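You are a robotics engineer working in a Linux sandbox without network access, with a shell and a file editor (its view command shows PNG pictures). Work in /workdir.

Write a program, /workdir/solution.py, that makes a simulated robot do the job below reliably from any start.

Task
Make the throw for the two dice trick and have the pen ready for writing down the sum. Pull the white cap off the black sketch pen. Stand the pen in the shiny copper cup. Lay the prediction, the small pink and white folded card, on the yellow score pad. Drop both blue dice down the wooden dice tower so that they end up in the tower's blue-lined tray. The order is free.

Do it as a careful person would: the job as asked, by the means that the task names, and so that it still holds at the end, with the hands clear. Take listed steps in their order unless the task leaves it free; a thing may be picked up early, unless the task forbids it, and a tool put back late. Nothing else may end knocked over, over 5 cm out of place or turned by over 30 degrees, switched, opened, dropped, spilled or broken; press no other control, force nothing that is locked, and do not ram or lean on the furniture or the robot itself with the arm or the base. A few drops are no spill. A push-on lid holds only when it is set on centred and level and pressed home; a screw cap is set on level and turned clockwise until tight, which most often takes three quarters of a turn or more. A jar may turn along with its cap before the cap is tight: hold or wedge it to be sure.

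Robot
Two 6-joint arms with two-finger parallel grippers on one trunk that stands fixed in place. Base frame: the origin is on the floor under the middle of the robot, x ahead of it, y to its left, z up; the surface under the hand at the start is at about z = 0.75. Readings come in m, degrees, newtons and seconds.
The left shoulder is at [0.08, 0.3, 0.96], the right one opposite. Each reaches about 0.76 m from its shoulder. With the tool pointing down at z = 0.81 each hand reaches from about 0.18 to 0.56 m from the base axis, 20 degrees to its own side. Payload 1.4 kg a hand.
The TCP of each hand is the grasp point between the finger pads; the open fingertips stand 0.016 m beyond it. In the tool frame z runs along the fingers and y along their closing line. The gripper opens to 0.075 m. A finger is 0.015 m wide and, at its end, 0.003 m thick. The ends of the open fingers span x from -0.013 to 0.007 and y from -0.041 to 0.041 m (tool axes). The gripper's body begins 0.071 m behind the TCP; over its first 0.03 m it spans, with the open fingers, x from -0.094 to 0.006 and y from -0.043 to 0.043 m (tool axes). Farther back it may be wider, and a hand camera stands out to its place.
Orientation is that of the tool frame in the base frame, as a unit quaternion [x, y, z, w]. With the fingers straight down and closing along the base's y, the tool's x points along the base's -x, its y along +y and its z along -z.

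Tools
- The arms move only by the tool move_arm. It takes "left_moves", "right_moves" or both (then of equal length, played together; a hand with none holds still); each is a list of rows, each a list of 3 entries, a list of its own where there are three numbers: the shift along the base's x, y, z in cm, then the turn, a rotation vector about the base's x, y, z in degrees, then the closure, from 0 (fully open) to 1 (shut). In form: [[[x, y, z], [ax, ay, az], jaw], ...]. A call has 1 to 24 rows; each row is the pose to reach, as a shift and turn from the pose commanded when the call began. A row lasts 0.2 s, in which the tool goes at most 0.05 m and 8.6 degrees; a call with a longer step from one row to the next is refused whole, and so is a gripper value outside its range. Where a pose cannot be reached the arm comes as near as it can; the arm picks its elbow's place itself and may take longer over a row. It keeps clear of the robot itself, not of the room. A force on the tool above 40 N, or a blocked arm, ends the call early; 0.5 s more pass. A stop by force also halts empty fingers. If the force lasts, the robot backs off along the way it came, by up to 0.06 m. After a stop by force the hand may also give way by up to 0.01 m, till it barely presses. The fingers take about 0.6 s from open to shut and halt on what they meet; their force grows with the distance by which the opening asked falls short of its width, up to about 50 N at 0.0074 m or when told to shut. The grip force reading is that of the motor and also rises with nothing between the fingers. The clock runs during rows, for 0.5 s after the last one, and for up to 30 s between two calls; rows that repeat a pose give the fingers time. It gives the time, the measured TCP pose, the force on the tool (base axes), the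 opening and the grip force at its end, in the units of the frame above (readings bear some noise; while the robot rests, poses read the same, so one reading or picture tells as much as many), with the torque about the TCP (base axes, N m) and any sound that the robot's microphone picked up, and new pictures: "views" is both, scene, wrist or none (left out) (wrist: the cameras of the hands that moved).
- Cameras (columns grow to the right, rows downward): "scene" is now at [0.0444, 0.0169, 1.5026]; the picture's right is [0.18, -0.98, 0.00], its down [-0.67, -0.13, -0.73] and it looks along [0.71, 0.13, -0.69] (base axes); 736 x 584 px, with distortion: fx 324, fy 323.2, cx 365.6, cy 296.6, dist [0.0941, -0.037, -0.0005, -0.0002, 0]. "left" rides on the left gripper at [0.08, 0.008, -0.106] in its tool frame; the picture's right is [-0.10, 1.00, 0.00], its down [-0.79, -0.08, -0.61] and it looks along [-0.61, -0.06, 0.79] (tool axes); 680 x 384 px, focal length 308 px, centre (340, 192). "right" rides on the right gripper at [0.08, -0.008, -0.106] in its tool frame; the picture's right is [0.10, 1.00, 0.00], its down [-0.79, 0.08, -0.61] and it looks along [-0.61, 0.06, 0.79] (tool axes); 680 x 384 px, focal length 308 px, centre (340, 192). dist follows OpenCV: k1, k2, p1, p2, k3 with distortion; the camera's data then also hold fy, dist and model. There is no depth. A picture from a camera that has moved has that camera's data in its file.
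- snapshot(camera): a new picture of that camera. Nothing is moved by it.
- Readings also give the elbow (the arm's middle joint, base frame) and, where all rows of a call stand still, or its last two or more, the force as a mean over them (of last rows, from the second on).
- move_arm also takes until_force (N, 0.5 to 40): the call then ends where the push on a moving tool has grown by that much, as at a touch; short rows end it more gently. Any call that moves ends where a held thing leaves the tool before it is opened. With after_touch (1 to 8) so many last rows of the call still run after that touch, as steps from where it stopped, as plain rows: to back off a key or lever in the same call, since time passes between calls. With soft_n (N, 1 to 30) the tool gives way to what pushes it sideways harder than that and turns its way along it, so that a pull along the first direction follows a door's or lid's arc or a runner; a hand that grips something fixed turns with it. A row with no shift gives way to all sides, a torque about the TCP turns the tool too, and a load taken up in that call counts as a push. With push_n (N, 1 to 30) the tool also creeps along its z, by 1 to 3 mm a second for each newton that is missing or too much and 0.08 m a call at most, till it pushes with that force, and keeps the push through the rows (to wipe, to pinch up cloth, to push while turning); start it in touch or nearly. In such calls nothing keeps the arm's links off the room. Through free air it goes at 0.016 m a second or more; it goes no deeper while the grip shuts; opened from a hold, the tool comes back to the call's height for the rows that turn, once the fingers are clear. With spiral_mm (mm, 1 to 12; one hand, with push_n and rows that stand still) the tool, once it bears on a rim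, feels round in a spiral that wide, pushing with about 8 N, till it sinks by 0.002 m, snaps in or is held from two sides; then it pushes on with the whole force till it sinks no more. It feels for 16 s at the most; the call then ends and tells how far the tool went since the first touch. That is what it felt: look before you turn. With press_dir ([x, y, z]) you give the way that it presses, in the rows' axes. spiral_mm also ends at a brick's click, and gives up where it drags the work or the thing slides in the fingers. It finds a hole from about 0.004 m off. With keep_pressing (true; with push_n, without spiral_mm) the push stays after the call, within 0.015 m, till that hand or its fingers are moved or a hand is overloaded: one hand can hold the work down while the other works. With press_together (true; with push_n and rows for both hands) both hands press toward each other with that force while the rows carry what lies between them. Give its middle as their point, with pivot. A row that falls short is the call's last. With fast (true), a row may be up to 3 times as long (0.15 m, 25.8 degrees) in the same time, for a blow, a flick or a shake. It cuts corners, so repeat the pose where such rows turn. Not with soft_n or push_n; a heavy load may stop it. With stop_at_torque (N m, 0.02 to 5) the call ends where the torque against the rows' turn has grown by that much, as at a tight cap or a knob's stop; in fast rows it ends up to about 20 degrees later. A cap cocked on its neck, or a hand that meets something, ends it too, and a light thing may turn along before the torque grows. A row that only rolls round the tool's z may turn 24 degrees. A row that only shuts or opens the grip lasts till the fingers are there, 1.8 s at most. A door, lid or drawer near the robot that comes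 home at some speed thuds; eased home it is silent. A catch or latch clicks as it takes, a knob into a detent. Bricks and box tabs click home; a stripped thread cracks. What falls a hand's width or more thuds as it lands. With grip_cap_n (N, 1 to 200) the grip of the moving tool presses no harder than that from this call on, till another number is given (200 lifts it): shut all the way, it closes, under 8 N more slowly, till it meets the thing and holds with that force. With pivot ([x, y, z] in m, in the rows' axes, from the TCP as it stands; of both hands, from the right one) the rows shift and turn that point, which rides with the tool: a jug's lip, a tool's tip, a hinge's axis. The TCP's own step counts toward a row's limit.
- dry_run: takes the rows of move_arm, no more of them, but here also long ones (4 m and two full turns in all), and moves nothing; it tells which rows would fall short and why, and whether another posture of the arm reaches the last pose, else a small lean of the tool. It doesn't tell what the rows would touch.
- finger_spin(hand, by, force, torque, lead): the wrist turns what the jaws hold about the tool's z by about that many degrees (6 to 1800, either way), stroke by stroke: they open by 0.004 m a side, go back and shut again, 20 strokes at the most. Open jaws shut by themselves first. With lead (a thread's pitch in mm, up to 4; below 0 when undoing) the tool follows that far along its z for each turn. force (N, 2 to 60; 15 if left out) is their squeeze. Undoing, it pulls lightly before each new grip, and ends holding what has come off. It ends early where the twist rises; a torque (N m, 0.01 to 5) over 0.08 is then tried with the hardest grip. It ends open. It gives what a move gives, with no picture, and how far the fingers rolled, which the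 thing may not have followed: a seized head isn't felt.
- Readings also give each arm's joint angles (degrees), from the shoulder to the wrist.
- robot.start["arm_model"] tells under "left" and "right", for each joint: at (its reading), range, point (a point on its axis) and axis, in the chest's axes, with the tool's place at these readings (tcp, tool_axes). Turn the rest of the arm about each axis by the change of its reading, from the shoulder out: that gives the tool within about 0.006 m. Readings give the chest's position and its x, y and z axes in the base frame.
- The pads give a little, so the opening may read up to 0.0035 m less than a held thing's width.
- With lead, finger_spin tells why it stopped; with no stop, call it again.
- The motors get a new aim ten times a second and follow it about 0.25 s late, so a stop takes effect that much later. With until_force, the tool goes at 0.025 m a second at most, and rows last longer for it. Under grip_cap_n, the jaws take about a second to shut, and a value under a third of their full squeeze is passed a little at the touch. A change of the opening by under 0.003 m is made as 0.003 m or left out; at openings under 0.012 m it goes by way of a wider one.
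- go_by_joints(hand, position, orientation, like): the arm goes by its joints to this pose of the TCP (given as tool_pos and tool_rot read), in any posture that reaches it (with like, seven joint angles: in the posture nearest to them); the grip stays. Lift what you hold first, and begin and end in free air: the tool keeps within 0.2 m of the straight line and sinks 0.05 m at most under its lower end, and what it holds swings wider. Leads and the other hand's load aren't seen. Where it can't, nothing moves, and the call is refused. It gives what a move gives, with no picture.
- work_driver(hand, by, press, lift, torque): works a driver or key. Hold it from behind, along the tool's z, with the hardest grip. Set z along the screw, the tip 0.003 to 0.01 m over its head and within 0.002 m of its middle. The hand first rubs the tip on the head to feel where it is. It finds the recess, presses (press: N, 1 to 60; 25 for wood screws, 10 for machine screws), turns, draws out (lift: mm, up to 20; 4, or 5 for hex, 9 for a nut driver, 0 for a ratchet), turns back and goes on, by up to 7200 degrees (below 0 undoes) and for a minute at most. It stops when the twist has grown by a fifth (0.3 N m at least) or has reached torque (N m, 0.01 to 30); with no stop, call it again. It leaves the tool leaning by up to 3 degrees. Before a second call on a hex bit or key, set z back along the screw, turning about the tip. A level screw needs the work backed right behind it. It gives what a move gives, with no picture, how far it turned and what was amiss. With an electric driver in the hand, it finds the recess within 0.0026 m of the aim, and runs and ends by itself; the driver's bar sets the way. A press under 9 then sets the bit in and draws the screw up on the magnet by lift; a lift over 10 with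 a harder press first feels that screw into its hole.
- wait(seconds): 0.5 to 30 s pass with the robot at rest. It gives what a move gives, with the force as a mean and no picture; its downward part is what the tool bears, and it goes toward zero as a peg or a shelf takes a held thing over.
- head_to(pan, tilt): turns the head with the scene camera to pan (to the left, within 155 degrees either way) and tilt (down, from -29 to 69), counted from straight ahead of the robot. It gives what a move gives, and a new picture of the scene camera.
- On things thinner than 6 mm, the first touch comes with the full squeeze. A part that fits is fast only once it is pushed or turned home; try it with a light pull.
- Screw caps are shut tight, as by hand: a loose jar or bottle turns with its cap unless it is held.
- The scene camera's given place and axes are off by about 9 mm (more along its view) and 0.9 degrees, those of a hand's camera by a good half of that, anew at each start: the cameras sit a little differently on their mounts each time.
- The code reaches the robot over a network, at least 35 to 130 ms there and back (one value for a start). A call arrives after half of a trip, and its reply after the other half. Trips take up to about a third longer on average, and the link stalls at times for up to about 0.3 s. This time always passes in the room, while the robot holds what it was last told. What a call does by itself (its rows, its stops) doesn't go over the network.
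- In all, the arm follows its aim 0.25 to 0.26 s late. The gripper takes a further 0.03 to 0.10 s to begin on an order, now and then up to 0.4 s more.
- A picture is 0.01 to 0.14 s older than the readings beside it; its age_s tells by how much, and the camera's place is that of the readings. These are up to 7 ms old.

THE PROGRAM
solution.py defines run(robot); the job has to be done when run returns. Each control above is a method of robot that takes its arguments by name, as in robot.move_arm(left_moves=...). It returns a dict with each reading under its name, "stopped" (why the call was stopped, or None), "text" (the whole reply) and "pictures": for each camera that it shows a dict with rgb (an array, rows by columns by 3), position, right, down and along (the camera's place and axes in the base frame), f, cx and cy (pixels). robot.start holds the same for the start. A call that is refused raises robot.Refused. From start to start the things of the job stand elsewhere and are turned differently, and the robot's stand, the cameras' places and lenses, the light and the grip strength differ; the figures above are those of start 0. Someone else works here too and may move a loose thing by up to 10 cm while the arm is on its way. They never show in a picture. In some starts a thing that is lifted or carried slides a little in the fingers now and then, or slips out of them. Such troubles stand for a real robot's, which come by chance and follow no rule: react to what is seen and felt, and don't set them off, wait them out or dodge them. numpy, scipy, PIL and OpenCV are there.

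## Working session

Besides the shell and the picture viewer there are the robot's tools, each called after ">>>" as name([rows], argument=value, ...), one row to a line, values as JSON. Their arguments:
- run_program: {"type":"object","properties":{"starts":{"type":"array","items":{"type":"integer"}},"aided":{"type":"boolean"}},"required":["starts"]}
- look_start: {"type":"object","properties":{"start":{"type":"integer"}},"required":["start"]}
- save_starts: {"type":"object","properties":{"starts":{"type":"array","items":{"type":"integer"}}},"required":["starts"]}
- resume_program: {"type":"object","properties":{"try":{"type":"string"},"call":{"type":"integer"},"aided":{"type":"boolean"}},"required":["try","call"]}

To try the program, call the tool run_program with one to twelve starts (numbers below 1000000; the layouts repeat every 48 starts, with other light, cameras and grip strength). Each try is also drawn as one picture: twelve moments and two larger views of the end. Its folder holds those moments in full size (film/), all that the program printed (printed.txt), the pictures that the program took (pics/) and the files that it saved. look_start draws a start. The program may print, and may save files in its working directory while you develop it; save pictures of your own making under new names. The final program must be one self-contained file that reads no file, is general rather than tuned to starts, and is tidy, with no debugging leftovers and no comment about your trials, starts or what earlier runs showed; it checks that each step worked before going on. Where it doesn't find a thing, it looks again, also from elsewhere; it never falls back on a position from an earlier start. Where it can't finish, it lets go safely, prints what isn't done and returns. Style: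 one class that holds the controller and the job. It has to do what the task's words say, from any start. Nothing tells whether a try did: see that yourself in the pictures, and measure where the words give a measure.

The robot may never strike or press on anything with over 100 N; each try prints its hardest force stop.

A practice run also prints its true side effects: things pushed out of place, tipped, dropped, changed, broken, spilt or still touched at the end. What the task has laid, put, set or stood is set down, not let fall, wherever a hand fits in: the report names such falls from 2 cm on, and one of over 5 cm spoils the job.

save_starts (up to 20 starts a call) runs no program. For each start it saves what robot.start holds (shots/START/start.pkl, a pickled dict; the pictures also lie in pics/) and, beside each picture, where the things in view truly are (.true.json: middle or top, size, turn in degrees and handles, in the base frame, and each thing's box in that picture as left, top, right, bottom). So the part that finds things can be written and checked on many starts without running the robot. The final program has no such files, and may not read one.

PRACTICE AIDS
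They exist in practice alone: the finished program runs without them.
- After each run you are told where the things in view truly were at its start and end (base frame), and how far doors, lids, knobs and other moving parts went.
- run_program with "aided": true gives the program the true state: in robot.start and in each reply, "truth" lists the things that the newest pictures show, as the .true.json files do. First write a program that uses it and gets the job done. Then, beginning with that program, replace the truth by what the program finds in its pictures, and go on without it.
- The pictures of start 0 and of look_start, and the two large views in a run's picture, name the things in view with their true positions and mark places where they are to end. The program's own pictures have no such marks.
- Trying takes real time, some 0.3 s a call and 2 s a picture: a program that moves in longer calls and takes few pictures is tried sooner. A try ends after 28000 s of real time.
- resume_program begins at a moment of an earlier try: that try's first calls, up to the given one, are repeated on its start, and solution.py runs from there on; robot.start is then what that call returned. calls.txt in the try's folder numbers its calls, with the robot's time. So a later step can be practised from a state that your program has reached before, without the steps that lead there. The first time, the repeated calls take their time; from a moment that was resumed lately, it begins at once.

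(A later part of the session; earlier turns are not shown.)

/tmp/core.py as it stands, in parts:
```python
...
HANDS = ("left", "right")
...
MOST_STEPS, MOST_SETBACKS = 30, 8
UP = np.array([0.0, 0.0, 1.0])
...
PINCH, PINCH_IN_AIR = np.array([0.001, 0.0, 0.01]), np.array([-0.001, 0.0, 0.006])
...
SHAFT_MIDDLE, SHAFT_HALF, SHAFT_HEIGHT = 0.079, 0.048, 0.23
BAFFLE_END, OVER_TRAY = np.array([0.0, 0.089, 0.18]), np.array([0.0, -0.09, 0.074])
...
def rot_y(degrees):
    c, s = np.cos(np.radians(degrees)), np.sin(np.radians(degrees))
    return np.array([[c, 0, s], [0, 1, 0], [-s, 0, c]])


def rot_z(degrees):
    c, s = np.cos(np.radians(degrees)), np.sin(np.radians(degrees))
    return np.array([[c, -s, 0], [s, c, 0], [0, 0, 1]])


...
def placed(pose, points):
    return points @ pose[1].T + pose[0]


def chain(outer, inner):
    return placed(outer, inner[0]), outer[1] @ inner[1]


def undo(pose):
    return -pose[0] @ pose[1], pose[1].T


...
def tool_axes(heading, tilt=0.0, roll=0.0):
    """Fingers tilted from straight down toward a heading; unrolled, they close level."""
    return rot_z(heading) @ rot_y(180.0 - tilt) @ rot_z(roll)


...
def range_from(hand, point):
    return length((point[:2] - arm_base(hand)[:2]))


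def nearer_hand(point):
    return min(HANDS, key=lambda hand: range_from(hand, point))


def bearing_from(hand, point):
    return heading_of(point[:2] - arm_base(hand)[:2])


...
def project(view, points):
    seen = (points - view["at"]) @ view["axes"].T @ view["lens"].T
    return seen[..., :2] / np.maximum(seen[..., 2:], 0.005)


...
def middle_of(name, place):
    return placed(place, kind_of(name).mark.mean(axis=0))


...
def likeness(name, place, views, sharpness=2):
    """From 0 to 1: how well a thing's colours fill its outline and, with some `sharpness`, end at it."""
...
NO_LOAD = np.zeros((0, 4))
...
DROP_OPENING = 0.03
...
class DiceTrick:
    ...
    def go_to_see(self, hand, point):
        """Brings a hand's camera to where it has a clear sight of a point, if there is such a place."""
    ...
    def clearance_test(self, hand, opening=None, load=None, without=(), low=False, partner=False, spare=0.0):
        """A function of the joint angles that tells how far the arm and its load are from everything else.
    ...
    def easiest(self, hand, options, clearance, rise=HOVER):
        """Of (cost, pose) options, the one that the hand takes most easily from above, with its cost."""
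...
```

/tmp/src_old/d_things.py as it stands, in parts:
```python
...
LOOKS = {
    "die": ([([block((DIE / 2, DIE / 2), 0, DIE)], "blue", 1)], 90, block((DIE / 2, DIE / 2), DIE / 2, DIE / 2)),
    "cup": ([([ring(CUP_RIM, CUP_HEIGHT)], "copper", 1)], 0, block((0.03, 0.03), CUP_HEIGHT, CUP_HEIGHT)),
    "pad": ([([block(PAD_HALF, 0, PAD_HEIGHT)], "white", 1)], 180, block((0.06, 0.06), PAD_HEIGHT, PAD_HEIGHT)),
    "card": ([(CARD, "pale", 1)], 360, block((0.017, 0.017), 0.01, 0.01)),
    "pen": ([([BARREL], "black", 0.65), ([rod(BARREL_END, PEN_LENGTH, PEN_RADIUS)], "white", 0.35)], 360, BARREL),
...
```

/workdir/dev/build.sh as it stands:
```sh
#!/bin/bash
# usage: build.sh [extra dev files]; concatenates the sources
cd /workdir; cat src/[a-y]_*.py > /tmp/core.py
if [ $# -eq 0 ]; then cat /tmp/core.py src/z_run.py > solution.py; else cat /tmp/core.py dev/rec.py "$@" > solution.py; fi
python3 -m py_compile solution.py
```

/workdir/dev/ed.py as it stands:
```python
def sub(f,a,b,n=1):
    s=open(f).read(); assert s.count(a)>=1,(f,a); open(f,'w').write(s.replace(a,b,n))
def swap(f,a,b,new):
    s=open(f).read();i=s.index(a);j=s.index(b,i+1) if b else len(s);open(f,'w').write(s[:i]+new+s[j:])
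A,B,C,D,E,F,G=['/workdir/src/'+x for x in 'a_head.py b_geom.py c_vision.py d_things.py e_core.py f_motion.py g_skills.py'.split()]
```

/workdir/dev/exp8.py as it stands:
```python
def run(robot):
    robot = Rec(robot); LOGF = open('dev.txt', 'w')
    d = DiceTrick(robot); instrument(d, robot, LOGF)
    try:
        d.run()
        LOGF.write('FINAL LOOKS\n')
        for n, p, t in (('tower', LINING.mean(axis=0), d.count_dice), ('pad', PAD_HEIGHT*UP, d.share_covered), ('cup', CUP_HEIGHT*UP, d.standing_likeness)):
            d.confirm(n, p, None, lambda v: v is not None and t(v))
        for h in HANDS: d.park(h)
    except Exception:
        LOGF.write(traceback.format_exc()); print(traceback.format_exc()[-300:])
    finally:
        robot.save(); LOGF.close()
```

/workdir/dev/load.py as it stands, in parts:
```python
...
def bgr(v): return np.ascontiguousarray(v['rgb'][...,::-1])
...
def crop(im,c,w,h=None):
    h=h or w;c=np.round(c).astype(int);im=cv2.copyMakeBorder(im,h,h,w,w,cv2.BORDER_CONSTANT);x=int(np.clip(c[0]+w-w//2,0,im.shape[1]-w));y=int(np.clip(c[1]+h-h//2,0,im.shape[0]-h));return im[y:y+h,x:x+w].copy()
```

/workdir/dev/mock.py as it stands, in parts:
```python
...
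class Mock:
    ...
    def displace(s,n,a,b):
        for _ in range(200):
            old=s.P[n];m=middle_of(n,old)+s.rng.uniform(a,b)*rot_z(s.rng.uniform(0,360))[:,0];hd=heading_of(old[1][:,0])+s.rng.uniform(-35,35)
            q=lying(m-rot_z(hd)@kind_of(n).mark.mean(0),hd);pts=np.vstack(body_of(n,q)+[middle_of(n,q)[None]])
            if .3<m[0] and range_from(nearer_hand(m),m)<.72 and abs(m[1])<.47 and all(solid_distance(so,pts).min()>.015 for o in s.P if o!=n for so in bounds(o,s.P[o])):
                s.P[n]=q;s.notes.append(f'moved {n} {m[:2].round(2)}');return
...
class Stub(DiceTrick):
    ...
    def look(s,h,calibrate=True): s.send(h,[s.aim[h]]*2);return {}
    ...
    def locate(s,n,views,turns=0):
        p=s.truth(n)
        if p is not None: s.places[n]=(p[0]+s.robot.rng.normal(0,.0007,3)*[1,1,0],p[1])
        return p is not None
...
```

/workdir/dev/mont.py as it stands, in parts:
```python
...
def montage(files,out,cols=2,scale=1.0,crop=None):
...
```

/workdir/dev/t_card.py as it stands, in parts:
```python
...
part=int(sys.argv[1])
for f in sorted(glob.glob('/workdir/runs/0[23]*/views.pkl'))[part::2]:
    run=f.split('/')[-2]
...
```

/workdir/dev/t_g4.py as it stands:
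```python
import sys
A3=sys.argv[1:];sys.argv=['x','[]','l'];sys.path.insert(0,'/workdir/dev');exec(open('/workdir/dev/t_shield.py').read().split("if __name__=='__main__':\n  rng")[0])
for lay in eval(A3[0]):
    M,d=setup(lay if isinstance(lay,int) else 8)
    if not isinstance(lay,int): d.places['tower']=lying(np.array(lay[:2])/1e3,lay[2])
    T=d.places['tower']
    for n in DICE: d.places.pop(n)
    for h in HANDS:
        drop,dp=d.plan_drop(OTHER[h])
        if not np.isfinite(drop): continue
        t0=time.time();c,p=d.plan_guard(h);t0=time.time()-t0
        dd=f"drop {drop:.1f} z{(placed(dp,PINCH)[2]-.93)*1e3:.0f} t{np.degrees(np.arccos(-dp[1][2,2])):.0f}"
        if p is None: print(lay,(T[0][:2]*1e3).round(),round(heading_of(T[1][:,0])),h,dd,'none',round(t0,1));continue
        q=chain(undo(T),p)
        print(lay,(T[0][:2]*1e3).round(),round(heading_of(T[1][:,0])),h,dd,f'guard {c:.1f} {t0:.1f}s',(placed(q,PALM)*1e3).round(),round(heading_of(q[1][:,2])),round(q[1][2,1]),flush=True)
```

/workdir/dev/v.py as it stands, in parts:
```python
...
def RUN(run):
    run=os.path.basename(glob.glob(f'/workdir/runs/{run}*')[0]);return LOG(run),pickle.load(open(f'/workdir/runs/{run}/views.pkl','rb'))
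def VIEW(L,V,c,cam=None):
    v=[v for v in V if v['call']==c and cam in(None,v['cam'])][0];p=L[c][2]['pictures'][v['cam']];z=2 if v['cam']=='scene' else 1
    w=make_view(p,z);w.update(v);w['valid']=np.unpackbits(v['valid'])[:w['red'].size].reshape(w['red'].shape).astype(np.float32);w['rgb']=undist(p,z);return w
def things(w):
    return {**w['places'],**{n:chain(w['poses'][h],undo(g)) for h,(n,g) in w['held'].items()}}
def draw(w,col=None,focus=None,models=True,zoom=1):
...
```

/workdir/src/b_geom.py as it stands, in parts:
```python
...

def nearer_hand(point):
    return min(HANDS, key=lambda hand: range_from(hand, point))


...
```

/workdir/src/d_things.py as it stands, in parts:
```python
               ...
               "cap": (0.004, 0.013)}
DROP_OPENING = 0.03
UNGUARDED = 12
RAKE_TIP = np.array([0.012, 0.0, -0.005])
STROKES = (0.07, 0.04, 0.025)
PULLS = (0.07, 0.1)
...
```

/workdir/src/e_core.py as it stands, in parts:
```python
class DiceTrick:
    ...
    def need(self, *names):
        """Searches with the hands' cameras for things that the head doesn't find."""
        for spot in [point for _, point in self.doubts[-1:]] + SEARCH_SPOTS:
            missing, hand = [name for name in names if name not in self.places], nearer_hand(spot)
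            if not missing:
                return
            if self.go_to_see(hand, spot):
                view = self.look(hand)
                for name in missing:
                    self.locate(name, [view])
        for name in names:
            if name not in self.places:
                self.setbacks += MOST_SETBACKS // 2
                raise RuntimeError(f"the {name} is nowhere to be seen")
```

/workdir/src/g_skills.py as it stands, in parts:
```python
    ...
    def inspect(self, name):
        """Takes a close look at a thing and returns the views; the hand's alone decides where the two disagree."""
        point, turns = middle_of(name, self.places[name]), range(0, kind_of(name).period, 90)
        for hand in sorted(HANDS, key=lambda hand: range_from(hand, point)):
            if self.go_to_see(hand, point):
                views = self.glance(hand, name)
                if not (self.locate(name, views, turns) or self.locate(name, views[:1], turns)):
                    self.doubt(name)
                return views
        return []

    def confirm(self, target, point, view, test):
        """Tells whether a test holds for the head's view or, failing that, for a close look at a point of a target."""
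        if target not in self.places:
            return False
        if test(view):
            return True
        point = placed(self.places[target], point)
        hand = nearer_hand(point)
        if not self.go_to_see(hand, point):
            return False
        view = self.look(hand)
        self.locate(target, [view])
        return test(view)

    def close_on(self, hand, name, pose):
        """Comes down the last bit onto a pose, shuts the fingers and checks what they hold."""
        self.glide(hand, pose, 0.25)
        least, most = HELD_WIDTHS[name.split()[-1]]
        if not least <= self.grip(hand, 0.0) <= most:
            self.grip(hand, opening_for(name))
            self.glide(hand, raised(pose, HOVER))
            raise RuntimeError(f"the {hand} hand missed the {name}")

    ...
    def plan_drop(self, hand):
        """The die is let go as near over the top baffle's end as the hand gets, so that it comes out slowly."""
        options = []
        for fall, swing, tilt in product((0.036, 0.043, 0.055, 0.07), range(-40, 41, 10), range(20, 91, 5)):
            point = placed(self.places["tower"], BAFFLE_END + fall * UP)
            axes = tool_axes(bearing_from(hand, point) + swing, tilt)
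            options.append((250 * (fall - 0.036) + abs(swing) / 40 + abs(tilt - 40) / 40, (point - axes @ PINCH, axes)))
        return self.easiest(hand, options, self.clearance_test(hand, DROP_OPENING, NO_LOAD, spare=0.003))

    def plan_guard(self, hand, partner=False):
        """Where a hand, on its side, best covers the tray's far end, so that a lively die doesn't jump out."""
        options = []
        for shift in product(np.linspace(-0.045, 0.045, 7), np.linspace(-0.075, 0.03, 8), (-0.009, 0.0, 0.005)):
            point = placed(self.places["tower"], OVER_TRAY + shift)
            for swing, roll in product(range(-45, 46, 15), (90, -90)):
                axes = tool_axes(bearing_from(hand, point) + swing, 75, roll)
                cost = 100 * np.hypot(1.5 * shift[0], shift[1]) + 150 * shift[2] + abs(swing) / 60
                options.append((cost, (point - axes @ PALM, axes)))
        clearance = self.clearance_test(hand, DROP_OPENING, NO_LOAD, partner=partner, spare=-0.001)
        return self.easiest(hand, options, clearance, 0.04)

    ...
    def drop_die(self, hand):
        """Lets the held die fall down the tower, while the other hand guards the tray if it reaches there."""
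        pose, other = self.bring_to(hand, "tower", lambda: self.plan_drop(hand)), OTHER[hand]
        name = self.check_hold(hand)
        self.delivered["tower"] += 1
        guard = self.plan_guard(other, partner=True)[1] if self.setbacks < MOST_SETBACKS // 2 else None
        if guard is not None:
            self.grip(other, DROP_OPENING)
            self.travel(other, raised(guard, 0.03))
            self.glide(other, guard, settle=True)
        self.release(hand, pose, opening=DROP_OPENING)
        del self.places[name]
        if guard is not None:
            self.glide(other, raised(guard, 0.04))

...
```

```bash
cd /workdir; python3 - <<'EOF'
exec(open('/workdir/dev/v.py').read().split("if __name__")[0])
ims=[]
for run,cs in (('038_start23',(188,191)),('038_start27',(153,157)),('038_start23',(82,80))):
    L,V=RUN(run)
    for c in cs: ims.append(draw(VIEW(L,V,c),None,'tower' if c==80 else None))
montage(ims,'view/a.png',2)
EOF
```

```text
(no output)
```

View /workdir/view/a.png

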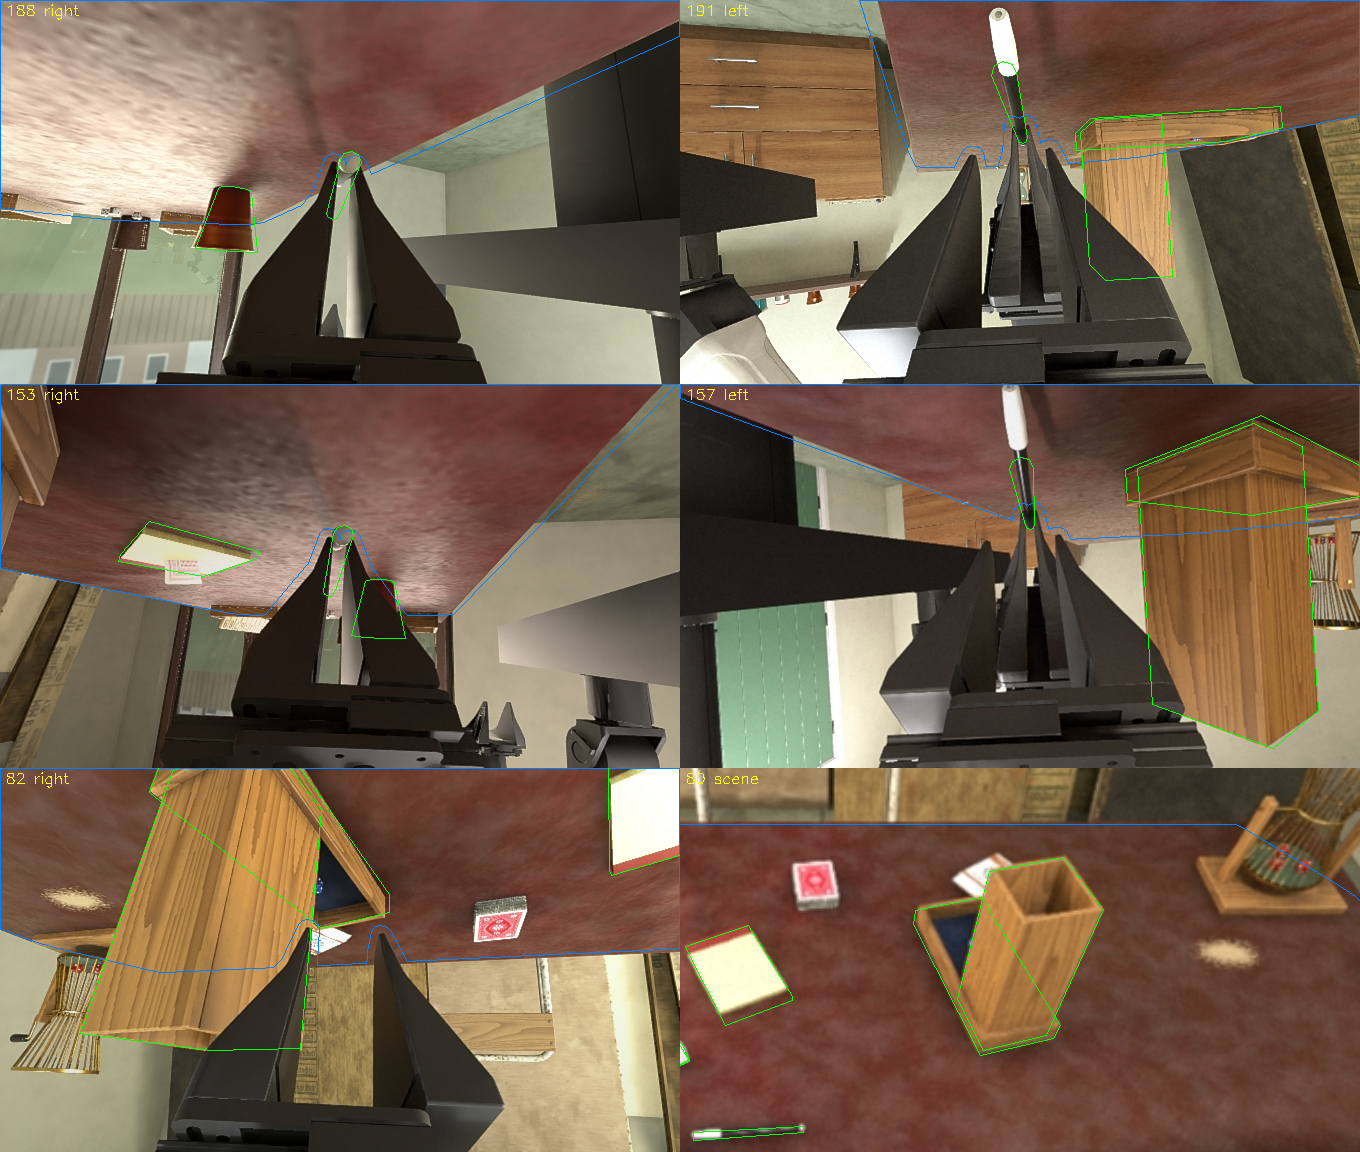

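```bash
cd /workdir; cat > dev/t_droop.py <<'EOF'
exec(open('/workdir/dev/v.py').read().split("if __name__")[0])
for f in sorted(glob.glob('/workdir/runs/0[23]*/views.pkl')):
    run=f.split('/')[-2]
    try: V=pickle.load(open(f,'rb'))
    except Exception: continue
    if not V or not any(v['cam']=='left' and v['held'].get('right',[''])[0] in('pen','barrel') for v in V): continue
    L=pickle.load(open(f.replace('views','log'),'rb'));out=[]
    for v in V:
        if v['cam']!='left' or 'left' in v['held']: continue
        n,g=v['held'].get('right',('',0))
        if n not in('pen','barrel'): continue
        w=VIEW(L,V,v['call'],'left');P=chain(w['poses']['right'],undo(g));piv=placed(g,PINCH)
        def pl(x): R=rot_y(x[0]);return chain(P,(piv-R@piv+[0,x[1],0],R))
        best=max(((likeness(n,pl((a,y)),[w]),a,y) for a in range(-10,41,2) for y in(-.004,-.002,0,.002,.004)))
        out.append(f"{n[0]} {best[1]:d} y{best[2]*1e3:.0f} q{best[0]:.2f}/{likeness(n,P,[w]):.2f}")
    print(run[:3],run[9:],' | '.join(out),flush=True)
EOF
python3 dev/t_droop.py
```

```text
020 16001 p 2 y-2 q0.72/0.42 | b 2 y-2 q0.33/0.27
020 203635 p 2 y2 q0.76/0.36 | b 4 y0 q0.33/0.20
020 24824 p 2 y-2 q0.74/0.52 | b 0 y-2 q0.53/0.33
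020 3710 p 2 y0 q0.71/0.68 | b 2 y0 q0.45/0.45
020 432058 p 2 y0 q0.77/0.62 | b 2 y0 q0.49/0.43
020 4849 p 2 y0 q0.73/0.46 | b 2 y-2 q0.44/0.34
020 720015 p 0 y2 q0.70/0.61 | b 2 y0 q0.37/0.32
020 96150 p 2 y-2 q0.76/0.40 | b 10 y-2 q0.57/0.30
028 1071 p 0 y0 q0.77/0.77 | b -2 y-2 q0.34/0.31
028 871 p 0 y-2 q0.77/0.53 | b 4 y-2 q0.39/0.21
028 923 p 2 y0 q0.73/0.46 | b -2 y0 q0.26/0.24
028 972 p 0 y0 q0.79/0.79 | b 0 y0 q0.44/0.44
030 12 p 2 y0 q0.76/0.60 | b 2 y0 q0.46/0.37
030 1509 p 2 y-2 q0.67/0.38 | b -8 y-2 q0.33/0.24
030 203635 p 2 y0 q0.72/0.62 | b -6 y2 q0.27/0.17
030 2418 p 2 y0 q0.71/0.64 | b 2 y2 q0.36/0.36
030 24824 p 2 y-2 q0.78/0.39 | b 2 y-2 q0.56/0.36
030 3710 p 4 y2 q0.70/0.48 | b 12 y2 q0.53/0.44
030 871 p 0 y-2 q0.71/0.65 | b 0 y-2 q0.37/0.36
030 96150 p 2 y-4 q0.71/0.28 | b 10 y-4 q0.57/0.18
031 4803 p 14 y0 q0.75/0.23 | p 0 y0 q0.71/0.71 | b 2 y2 q0.35/0.26
031 4805 p 6 y-2 q0.65/0.24 | b 4 y0 q0.37/0.24
031 4809 p 0 y0 q0.68/0.68 | b 0 y-2 q0.36/0.36
031 4810 p 2 y0 q0.71/0.64 | b 28 y0 q0.40/0.06 | b 2 y-2 q0.37/0.24
031 4813 p 0 y-2 q0.72/0.40 | b 2 y-4 q0.57/0.18
031 4816 p 0 y0 q0.71/0.71 | b 0 y2 q0.36/0.35 | b -2 y0 q0.33/0.32
031 972 p 0 y0 q0.81/0.81 | b 2 y0 q0.42/0.36 | b -2 y-2 q0.37/0.32
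032 9602 p 2 y0 q0.71/0.58 | b 2 y0 q0.54/0.44
032 9605 p 2 y2 q0.67/0.59 | b 0 y-2 q0.52/0.49 | b 0 y0 q0.54/0.54
032 9606 p 0 y-2 q0.80/0.55 | b 2 y-2 q0.50/0.39
032 9608 p 2 y0 q0.81/0.53 | b 2 y-2 q0.61/0.29
032 9611 p 2 y0 q0.80/0.55 | b 0 y0 q0.61/0.61
032 9614 p 2 y-2 q0.70/0.41 | b 2 y0 q0.38/0.35
032 9616 p 0 y-2 q0.70/0.63 | b -10 y-2 q0.30/0.29
032 9619 p 2 y2 q0.73/0.48 | b 2 y2 q0.38/0.28
034 9600 p 2 y2 q0.72/0.46 | b 4 y2 q0.35/0.26
034 9601 p 2 y0 q0.74/0.58 | b 2 y0 q0.50/0.48
034 9603 p 2 y0 q0.72/0.64 | b 2 y-2 q0.37/0.28
034 9604 p 2 y0 q0.71/0.70 | b 2 y0 q0.44/0.40
034 9607 p 2 y0 q0.71/0.65 | b 0 y0 q0.31/0.31
034 9609 p 0 y2 q0.64/0.63 | b 2 y2 q0.34/0.27
034 9610 p 2 y0 q0.72/0.64 | b 2 y0 q0.45/0.37
034 9612 p 0 y0 q0.83/0.83 | b 2 y0 q0.41/0.35
037 9650 p 26 y4 q0.83/0.23 | p 2 y2 q0.72/0.50 | b 4 y2 q0.54/0.43
037 9652 p 0 y0 q0.71/0.71 | b 0 y0 q0.31/0.31
037 9654 p 2 y0 q0.69/0.59 | b 2 y-2 q0.57/0.29
037 9655 p 2 y0 q0.72/0.56 | b 2 y4 q0.32/0.20
037 9656 p 2 y0 q0.71/0.47 | b 0 y0 q0.52/0.52
037 9660 p 0 y-2 q0.79/0.51 | b 0 y0 q0.44/0.44
037 9661 p 2 y2 q0.70/0.68 | b 2 y0 q0.56/0.49
037 9663 p 2 y0 q0.65/0.64 | b 2 y0 q0.35/0.27
038 20 p 2 y0 q0.73/0.51 | b 2 y0 q0.30/0.25
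038 22 p 0 y0 q0.74/0.74 | b 0 y-2 q0.40/0.40
038 23 p 12 y0 q0.82/0.29 | p 2 y2 q0.64/0.53 | b 2 y0 q0.39/0.36
038 24 p 0 y0 q0.67/0.67 | b 0 y0 q0.38/0.38
038 25 p 2 y0 q0.71/0.63 | b 6 y0 q0.58/0.53
038 26 p 2 y0 q0.78/0.57 | b 4 y0 q0.57/0.40
038 27 p 20 y2 q0.77/0.24 | p 2 y0 q0.75/0.69 | b 2 y0 q0.56/0.55
038 28 p 0 y0 q0.75/0.75 | b -2 y0 q0.43/0.43
```

```bash
cd /workdir; python3 - <<'EOF'
exec(open('/workdir/dev/v.py').read().split("if __name__")[0])
ims=[]
for run in ('038_start20','038_start22','038_start24','038_start25','038_start26','037_start9652'):
    L,V=RUN(run)
    vs=[v for v in V if v['held'].get('left',[''])[0]=='barrel'][:2]
    for v in vs:
        w=VIEW(L,V,v['call'],v['cam']);P=things(w)['barrel'];c=project(w,middle_of('barrel',P))
        im=bgr(w)
        for x in (0,.128): cv2.circle(im,tuple(project(w,placed(P,np.array([x,0,.005]))).astype(int)),3,(0,255,0),1)
        ims.append(crop(im,c,260,220))
montage(ims,'view/a.png',4)
EOF
```

```text
(no output)
```

View /workdir/view/a.png

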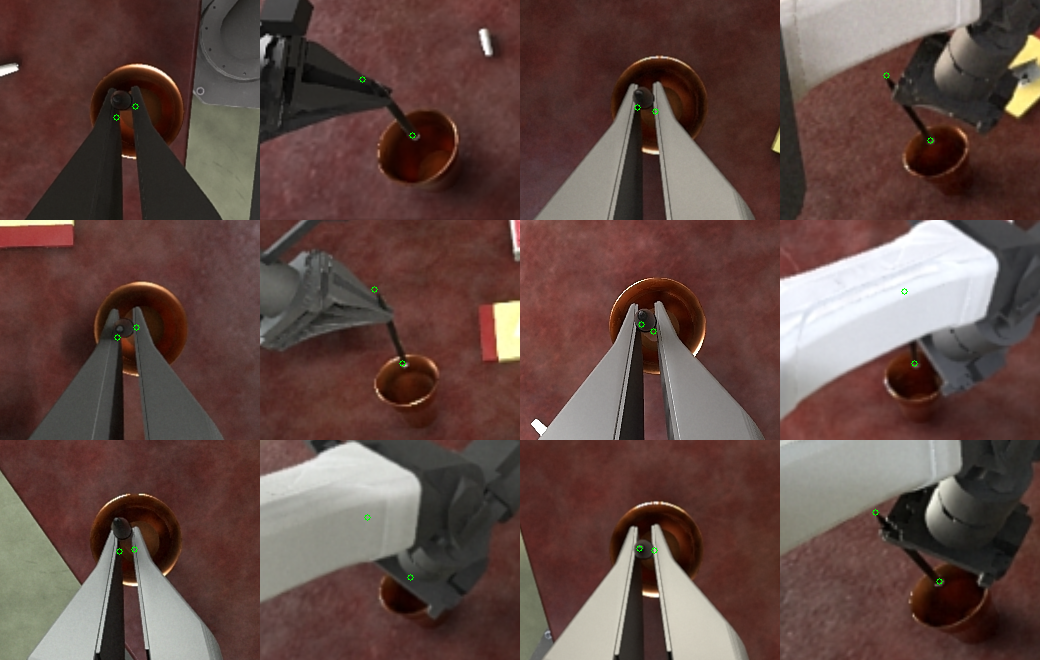

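```bash
cd /workdir; python3 - <<'EOF'
exec(open('/workdir/dev/v.py').read().split("if __name__")[0])
ims=[]
for f in sorted(glob.glob('/workdir/runs/0[23]*/views.pkl')):
    run=f.split('/')[-2]
    try: V=pickle.load(open(f,'rb'))
    except Exception: continue
    vs=[v for v in V or [] if v['held'].get('left',[''])[0]=='barrel' and v['cam']=='left']
    if not vs: continue
    L=pickle.load(open(f.replace('views','log'),'rb'))
    v=vs[-1];w=VIEW(L,V,v['call'],'left');P=things(w)['barrel'];c=project(w,middle_of('barrel',P))
    im=crop(bgr(w),c-[0,25],100,120).copy();cv2.putText(im,run[1:3]+' '+run[9:],(2,10),0,.35,(0,255,255));ims.append(im)
montage(ims,'view/a.png',12)
EOF
```

```text
(no output)
```

View /workdir/view/a.png

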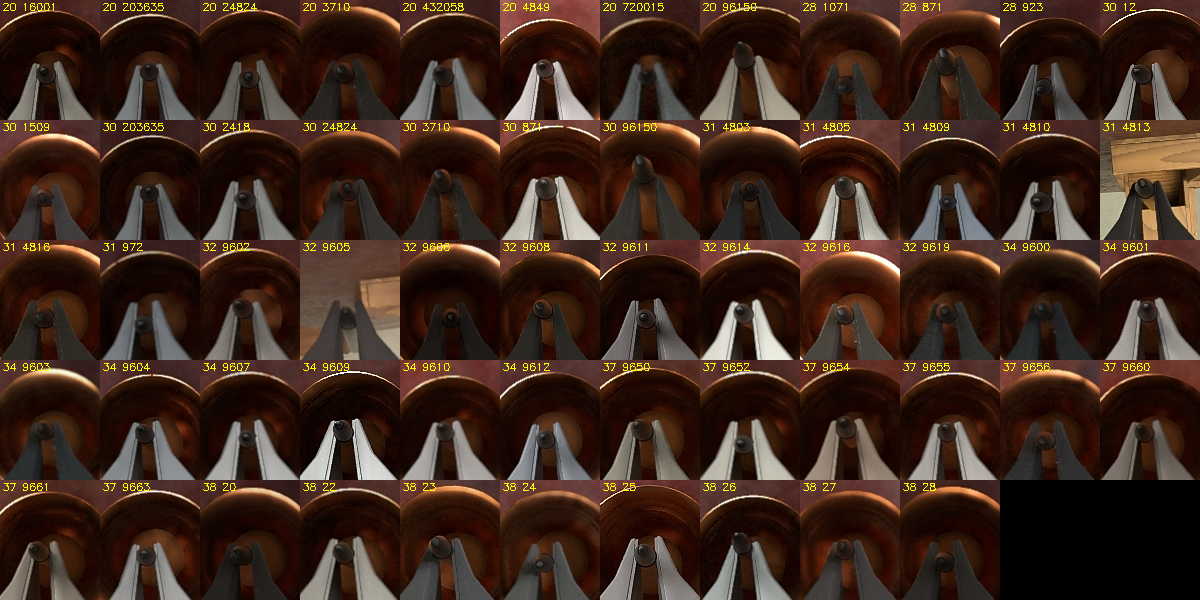

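```bash
cd /workdir; cp -r src /tmp/src_bak4; cat > /tmp/e1.py <<'EOF'
exec(open('/workdir/dev/ed.py').read())
swap(G,'''        """Tells whether a test holds for the head's view or, failing that, for a close''','    def close_on','''        """Tells whether a test holds for the head's view or, failing that, for a close look at a point of a target."""
        if target not in self.places:
            return False
        if test(view):
            return True
        point = placed(self.places[target], point)
        for hand in hands_by_range(point):
            if self.go_to_see(hand, point):
                view = self.look(hand)
                self.locate(target, [view])
                if test(view):
                    return True
        return False

''')
sub(G,'sorted(HANDS, key=lambda hand: range_from(hand, point))','hands_by_range(point)')
sub(B,'''def nearer_hand(point):
    return min(HANDS, key=lambda hand: range_from(hand, point))''','''def hands_by_range(point):
    return sorted(HANDS, key=lambda hand: range_from(hand, point))''')
sub(E,'nearer_hand(spot)','hands_by_range(spot)[0]')
swap(G,'''        """The die is let go as near''','        return self.easiest(hand, options, self.clearance_test(hand, DROP_OPENING, NO_LOAD, spare=0.003))','''        """The die is let go close over the top baffle's end or, at the limit of reach, a little nearer the arm."""
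        tower, options = self.places["tower"], []
        middle = placed(tower, np.array([0.0, SHAFT_MIDDLE, BAFFLE_END[2]]))
        bearing = bearing_from(hand, middle)
        spots = ((0, placed(tower, BAFFLE_END)), (4, middle - 0.015 * rot_z(bearing)[:, 0]))
        for (cost, spot), fall, swing, tilt in product(spots, FALLS, range(-40, 41, 10), range(20, 91, 5)):
            axes = tool_axes(bearing + swing, tilt)
            cost += 250 * (fall - FALLS[0]) + abs(swing) / 40 + abs(tilt - 40) / 40
            options.append((cost, (spot + fall * UP - axes @ PINCH, axes)))
''')
sub(D,'DROP_OPENING = 0.03\nUNGUARDED = 12\n','DROP_OPENING = 0.03\nFALLS = (0.036, 0.043, 0.055, 0.07)\nUNGUARDED = 12\n')
sub(G,'''so that a lively die doesn't jump out."""
''','''so that a lively die doesn't jump out."""
        if self.setbacks >= MOST_SETBACKS // 2:
            return np.inf, None
''')
sub(G,'[1] if self.setbacks < MOST_SETBACKS // 2 else None','[1]')
EOF
python3 /tmp/e1.py; sed -i 's/nearer_hand(m)/hands_by_range(m)[0]/' dev/mock.py; grep -n nearer_hand src/*.py dev/mock.py dev/exp8.py; dev/build.sh; awk 'length>120' src/*.py; python3 dev/t_g4.py "[1,2,5,11,17,8,13,0,3,(577,-282,-42),(712,-231,103),(638,-293,6),(582,-299,-15)]"
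```

```text
1 [ 677. -336.] 23 left drop 2.8 z36 t50 none 0.2
2 [ 617. -331.] 26 left drop 2.5 z36 t40 none 0.2
2 [ 617. -331.] 26 right drop 11.2 z70 t90 guard 1.9 0.4s [  0. -90.  79.] -37 -1
5 [ 601. -247.] -107 left drop 2.1 z36 t55 guard 1.9 0.3s [  0. -90.  79.] 58 1
11 [ 543. -385.] 133 left drop 2.4 z36 t25 none 0.2
17 [ 543. -335.] -30 left drop 1.8 z36 t40 none 0.2
17 [ 543. -335.] -30 right drop 15.2 z70 t90 guard 2.4 0.5s [  0. -90.  79.] -14 -1
8 [ 672. -285.] -179 left drop 2.6 z36 t50 guard 10.5 0.2s [  45. -165.   65.] 142 1
13 [ 615. -374.] -155 left drop 2.5 z36 t50 guard 10.2 0.3s [  15. -165.   79.] 107 1
0 [ 635. -199.] -105 left drop 3.4 z36 t65 guard 1.9 0.3s [  0. -90.  79.] 61 -1
3 [ 546. -247.] -133 left drop 1.6 z36 t40 guard 1.9 0.4s [ -0. -90.  79.] 84 1
(577, -282, -42) [ 577. -282.] -42 left drop 1.7 z36 t45 none 0.2
(577, -282, -42) [ 577. -282.] -42 right drop 15.2 z70 t90 guard 2.4 0.5s [  0. -90.  79.] 66 1
(712, -231, 103) [ 712. -231.] 103 left drop 2.2 z36 t45 none 0.2
(638, -293, 6) [ 638. -293.] 6 left drop 2.1 z36 t45 none 0.2
(638, -293, 6) [ 638. -293.] 6 right drop 11.5 z70 t90 guard 1.9 0.4s [ -0. -90.  79.] -14 -1
(582, -299, -15) [ 582. -299.] -15 left drop 1.8 z36 t40 none 0.2
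(582, -299, -15) [ 582. -299.] -15 right drop 10.7 z70 t90 guard 1.9 0.4s [  0. -90.  79.] 5 1
```

```bash
cd /workdir; sed -i 's/^UNGUARDED = 12/UNGUARDED = 14/' src/d_things.py; dev/build.sh dev/exp8.py; cat > dev/sum.sh <<'EOF'
#!/bin/bash
# usage: sum.sh NNN ; one line of events for each start of a batch
for r in /workdir/runs/$1_*; do echo -n "${r##*start}: "; awk '/FINAL LOOKS/{exit} /> drop_die/{on=1;printf "drop %s ",$3} /> survey/{on=0} on&&/plan_guard/{split($4,a,",");printf "g%s; ",substr(a[1],2)} /> shift|> rake/{printf "%s %s; ",$2,$3} /TROUBLE/{printf "%s; ",$0} /count_dice/{c=c $4} /standing_l/{s=s " " $4} END{print "| counts " c " | stand" s}' $r/dev.txt | cut -c1-600; done
EOF
chmod +x dev/sum.sh; dev/sum.sh 038 | head -3
```

```text
20: drop right g1.93; drop right g1.93; | counts 222 | stand 0.9975
22: drop left g1.93; drop left g1.93; | counts 222 | stand 1
23: drop right ginf; drop right ginf; TROUBLE the first die is nowhere to be seen #101; TROUBLE the first die is nowhere to be seen #127; TROUBLE the left hand missed the cap #197; | counts 010101010101 | stand 1
```

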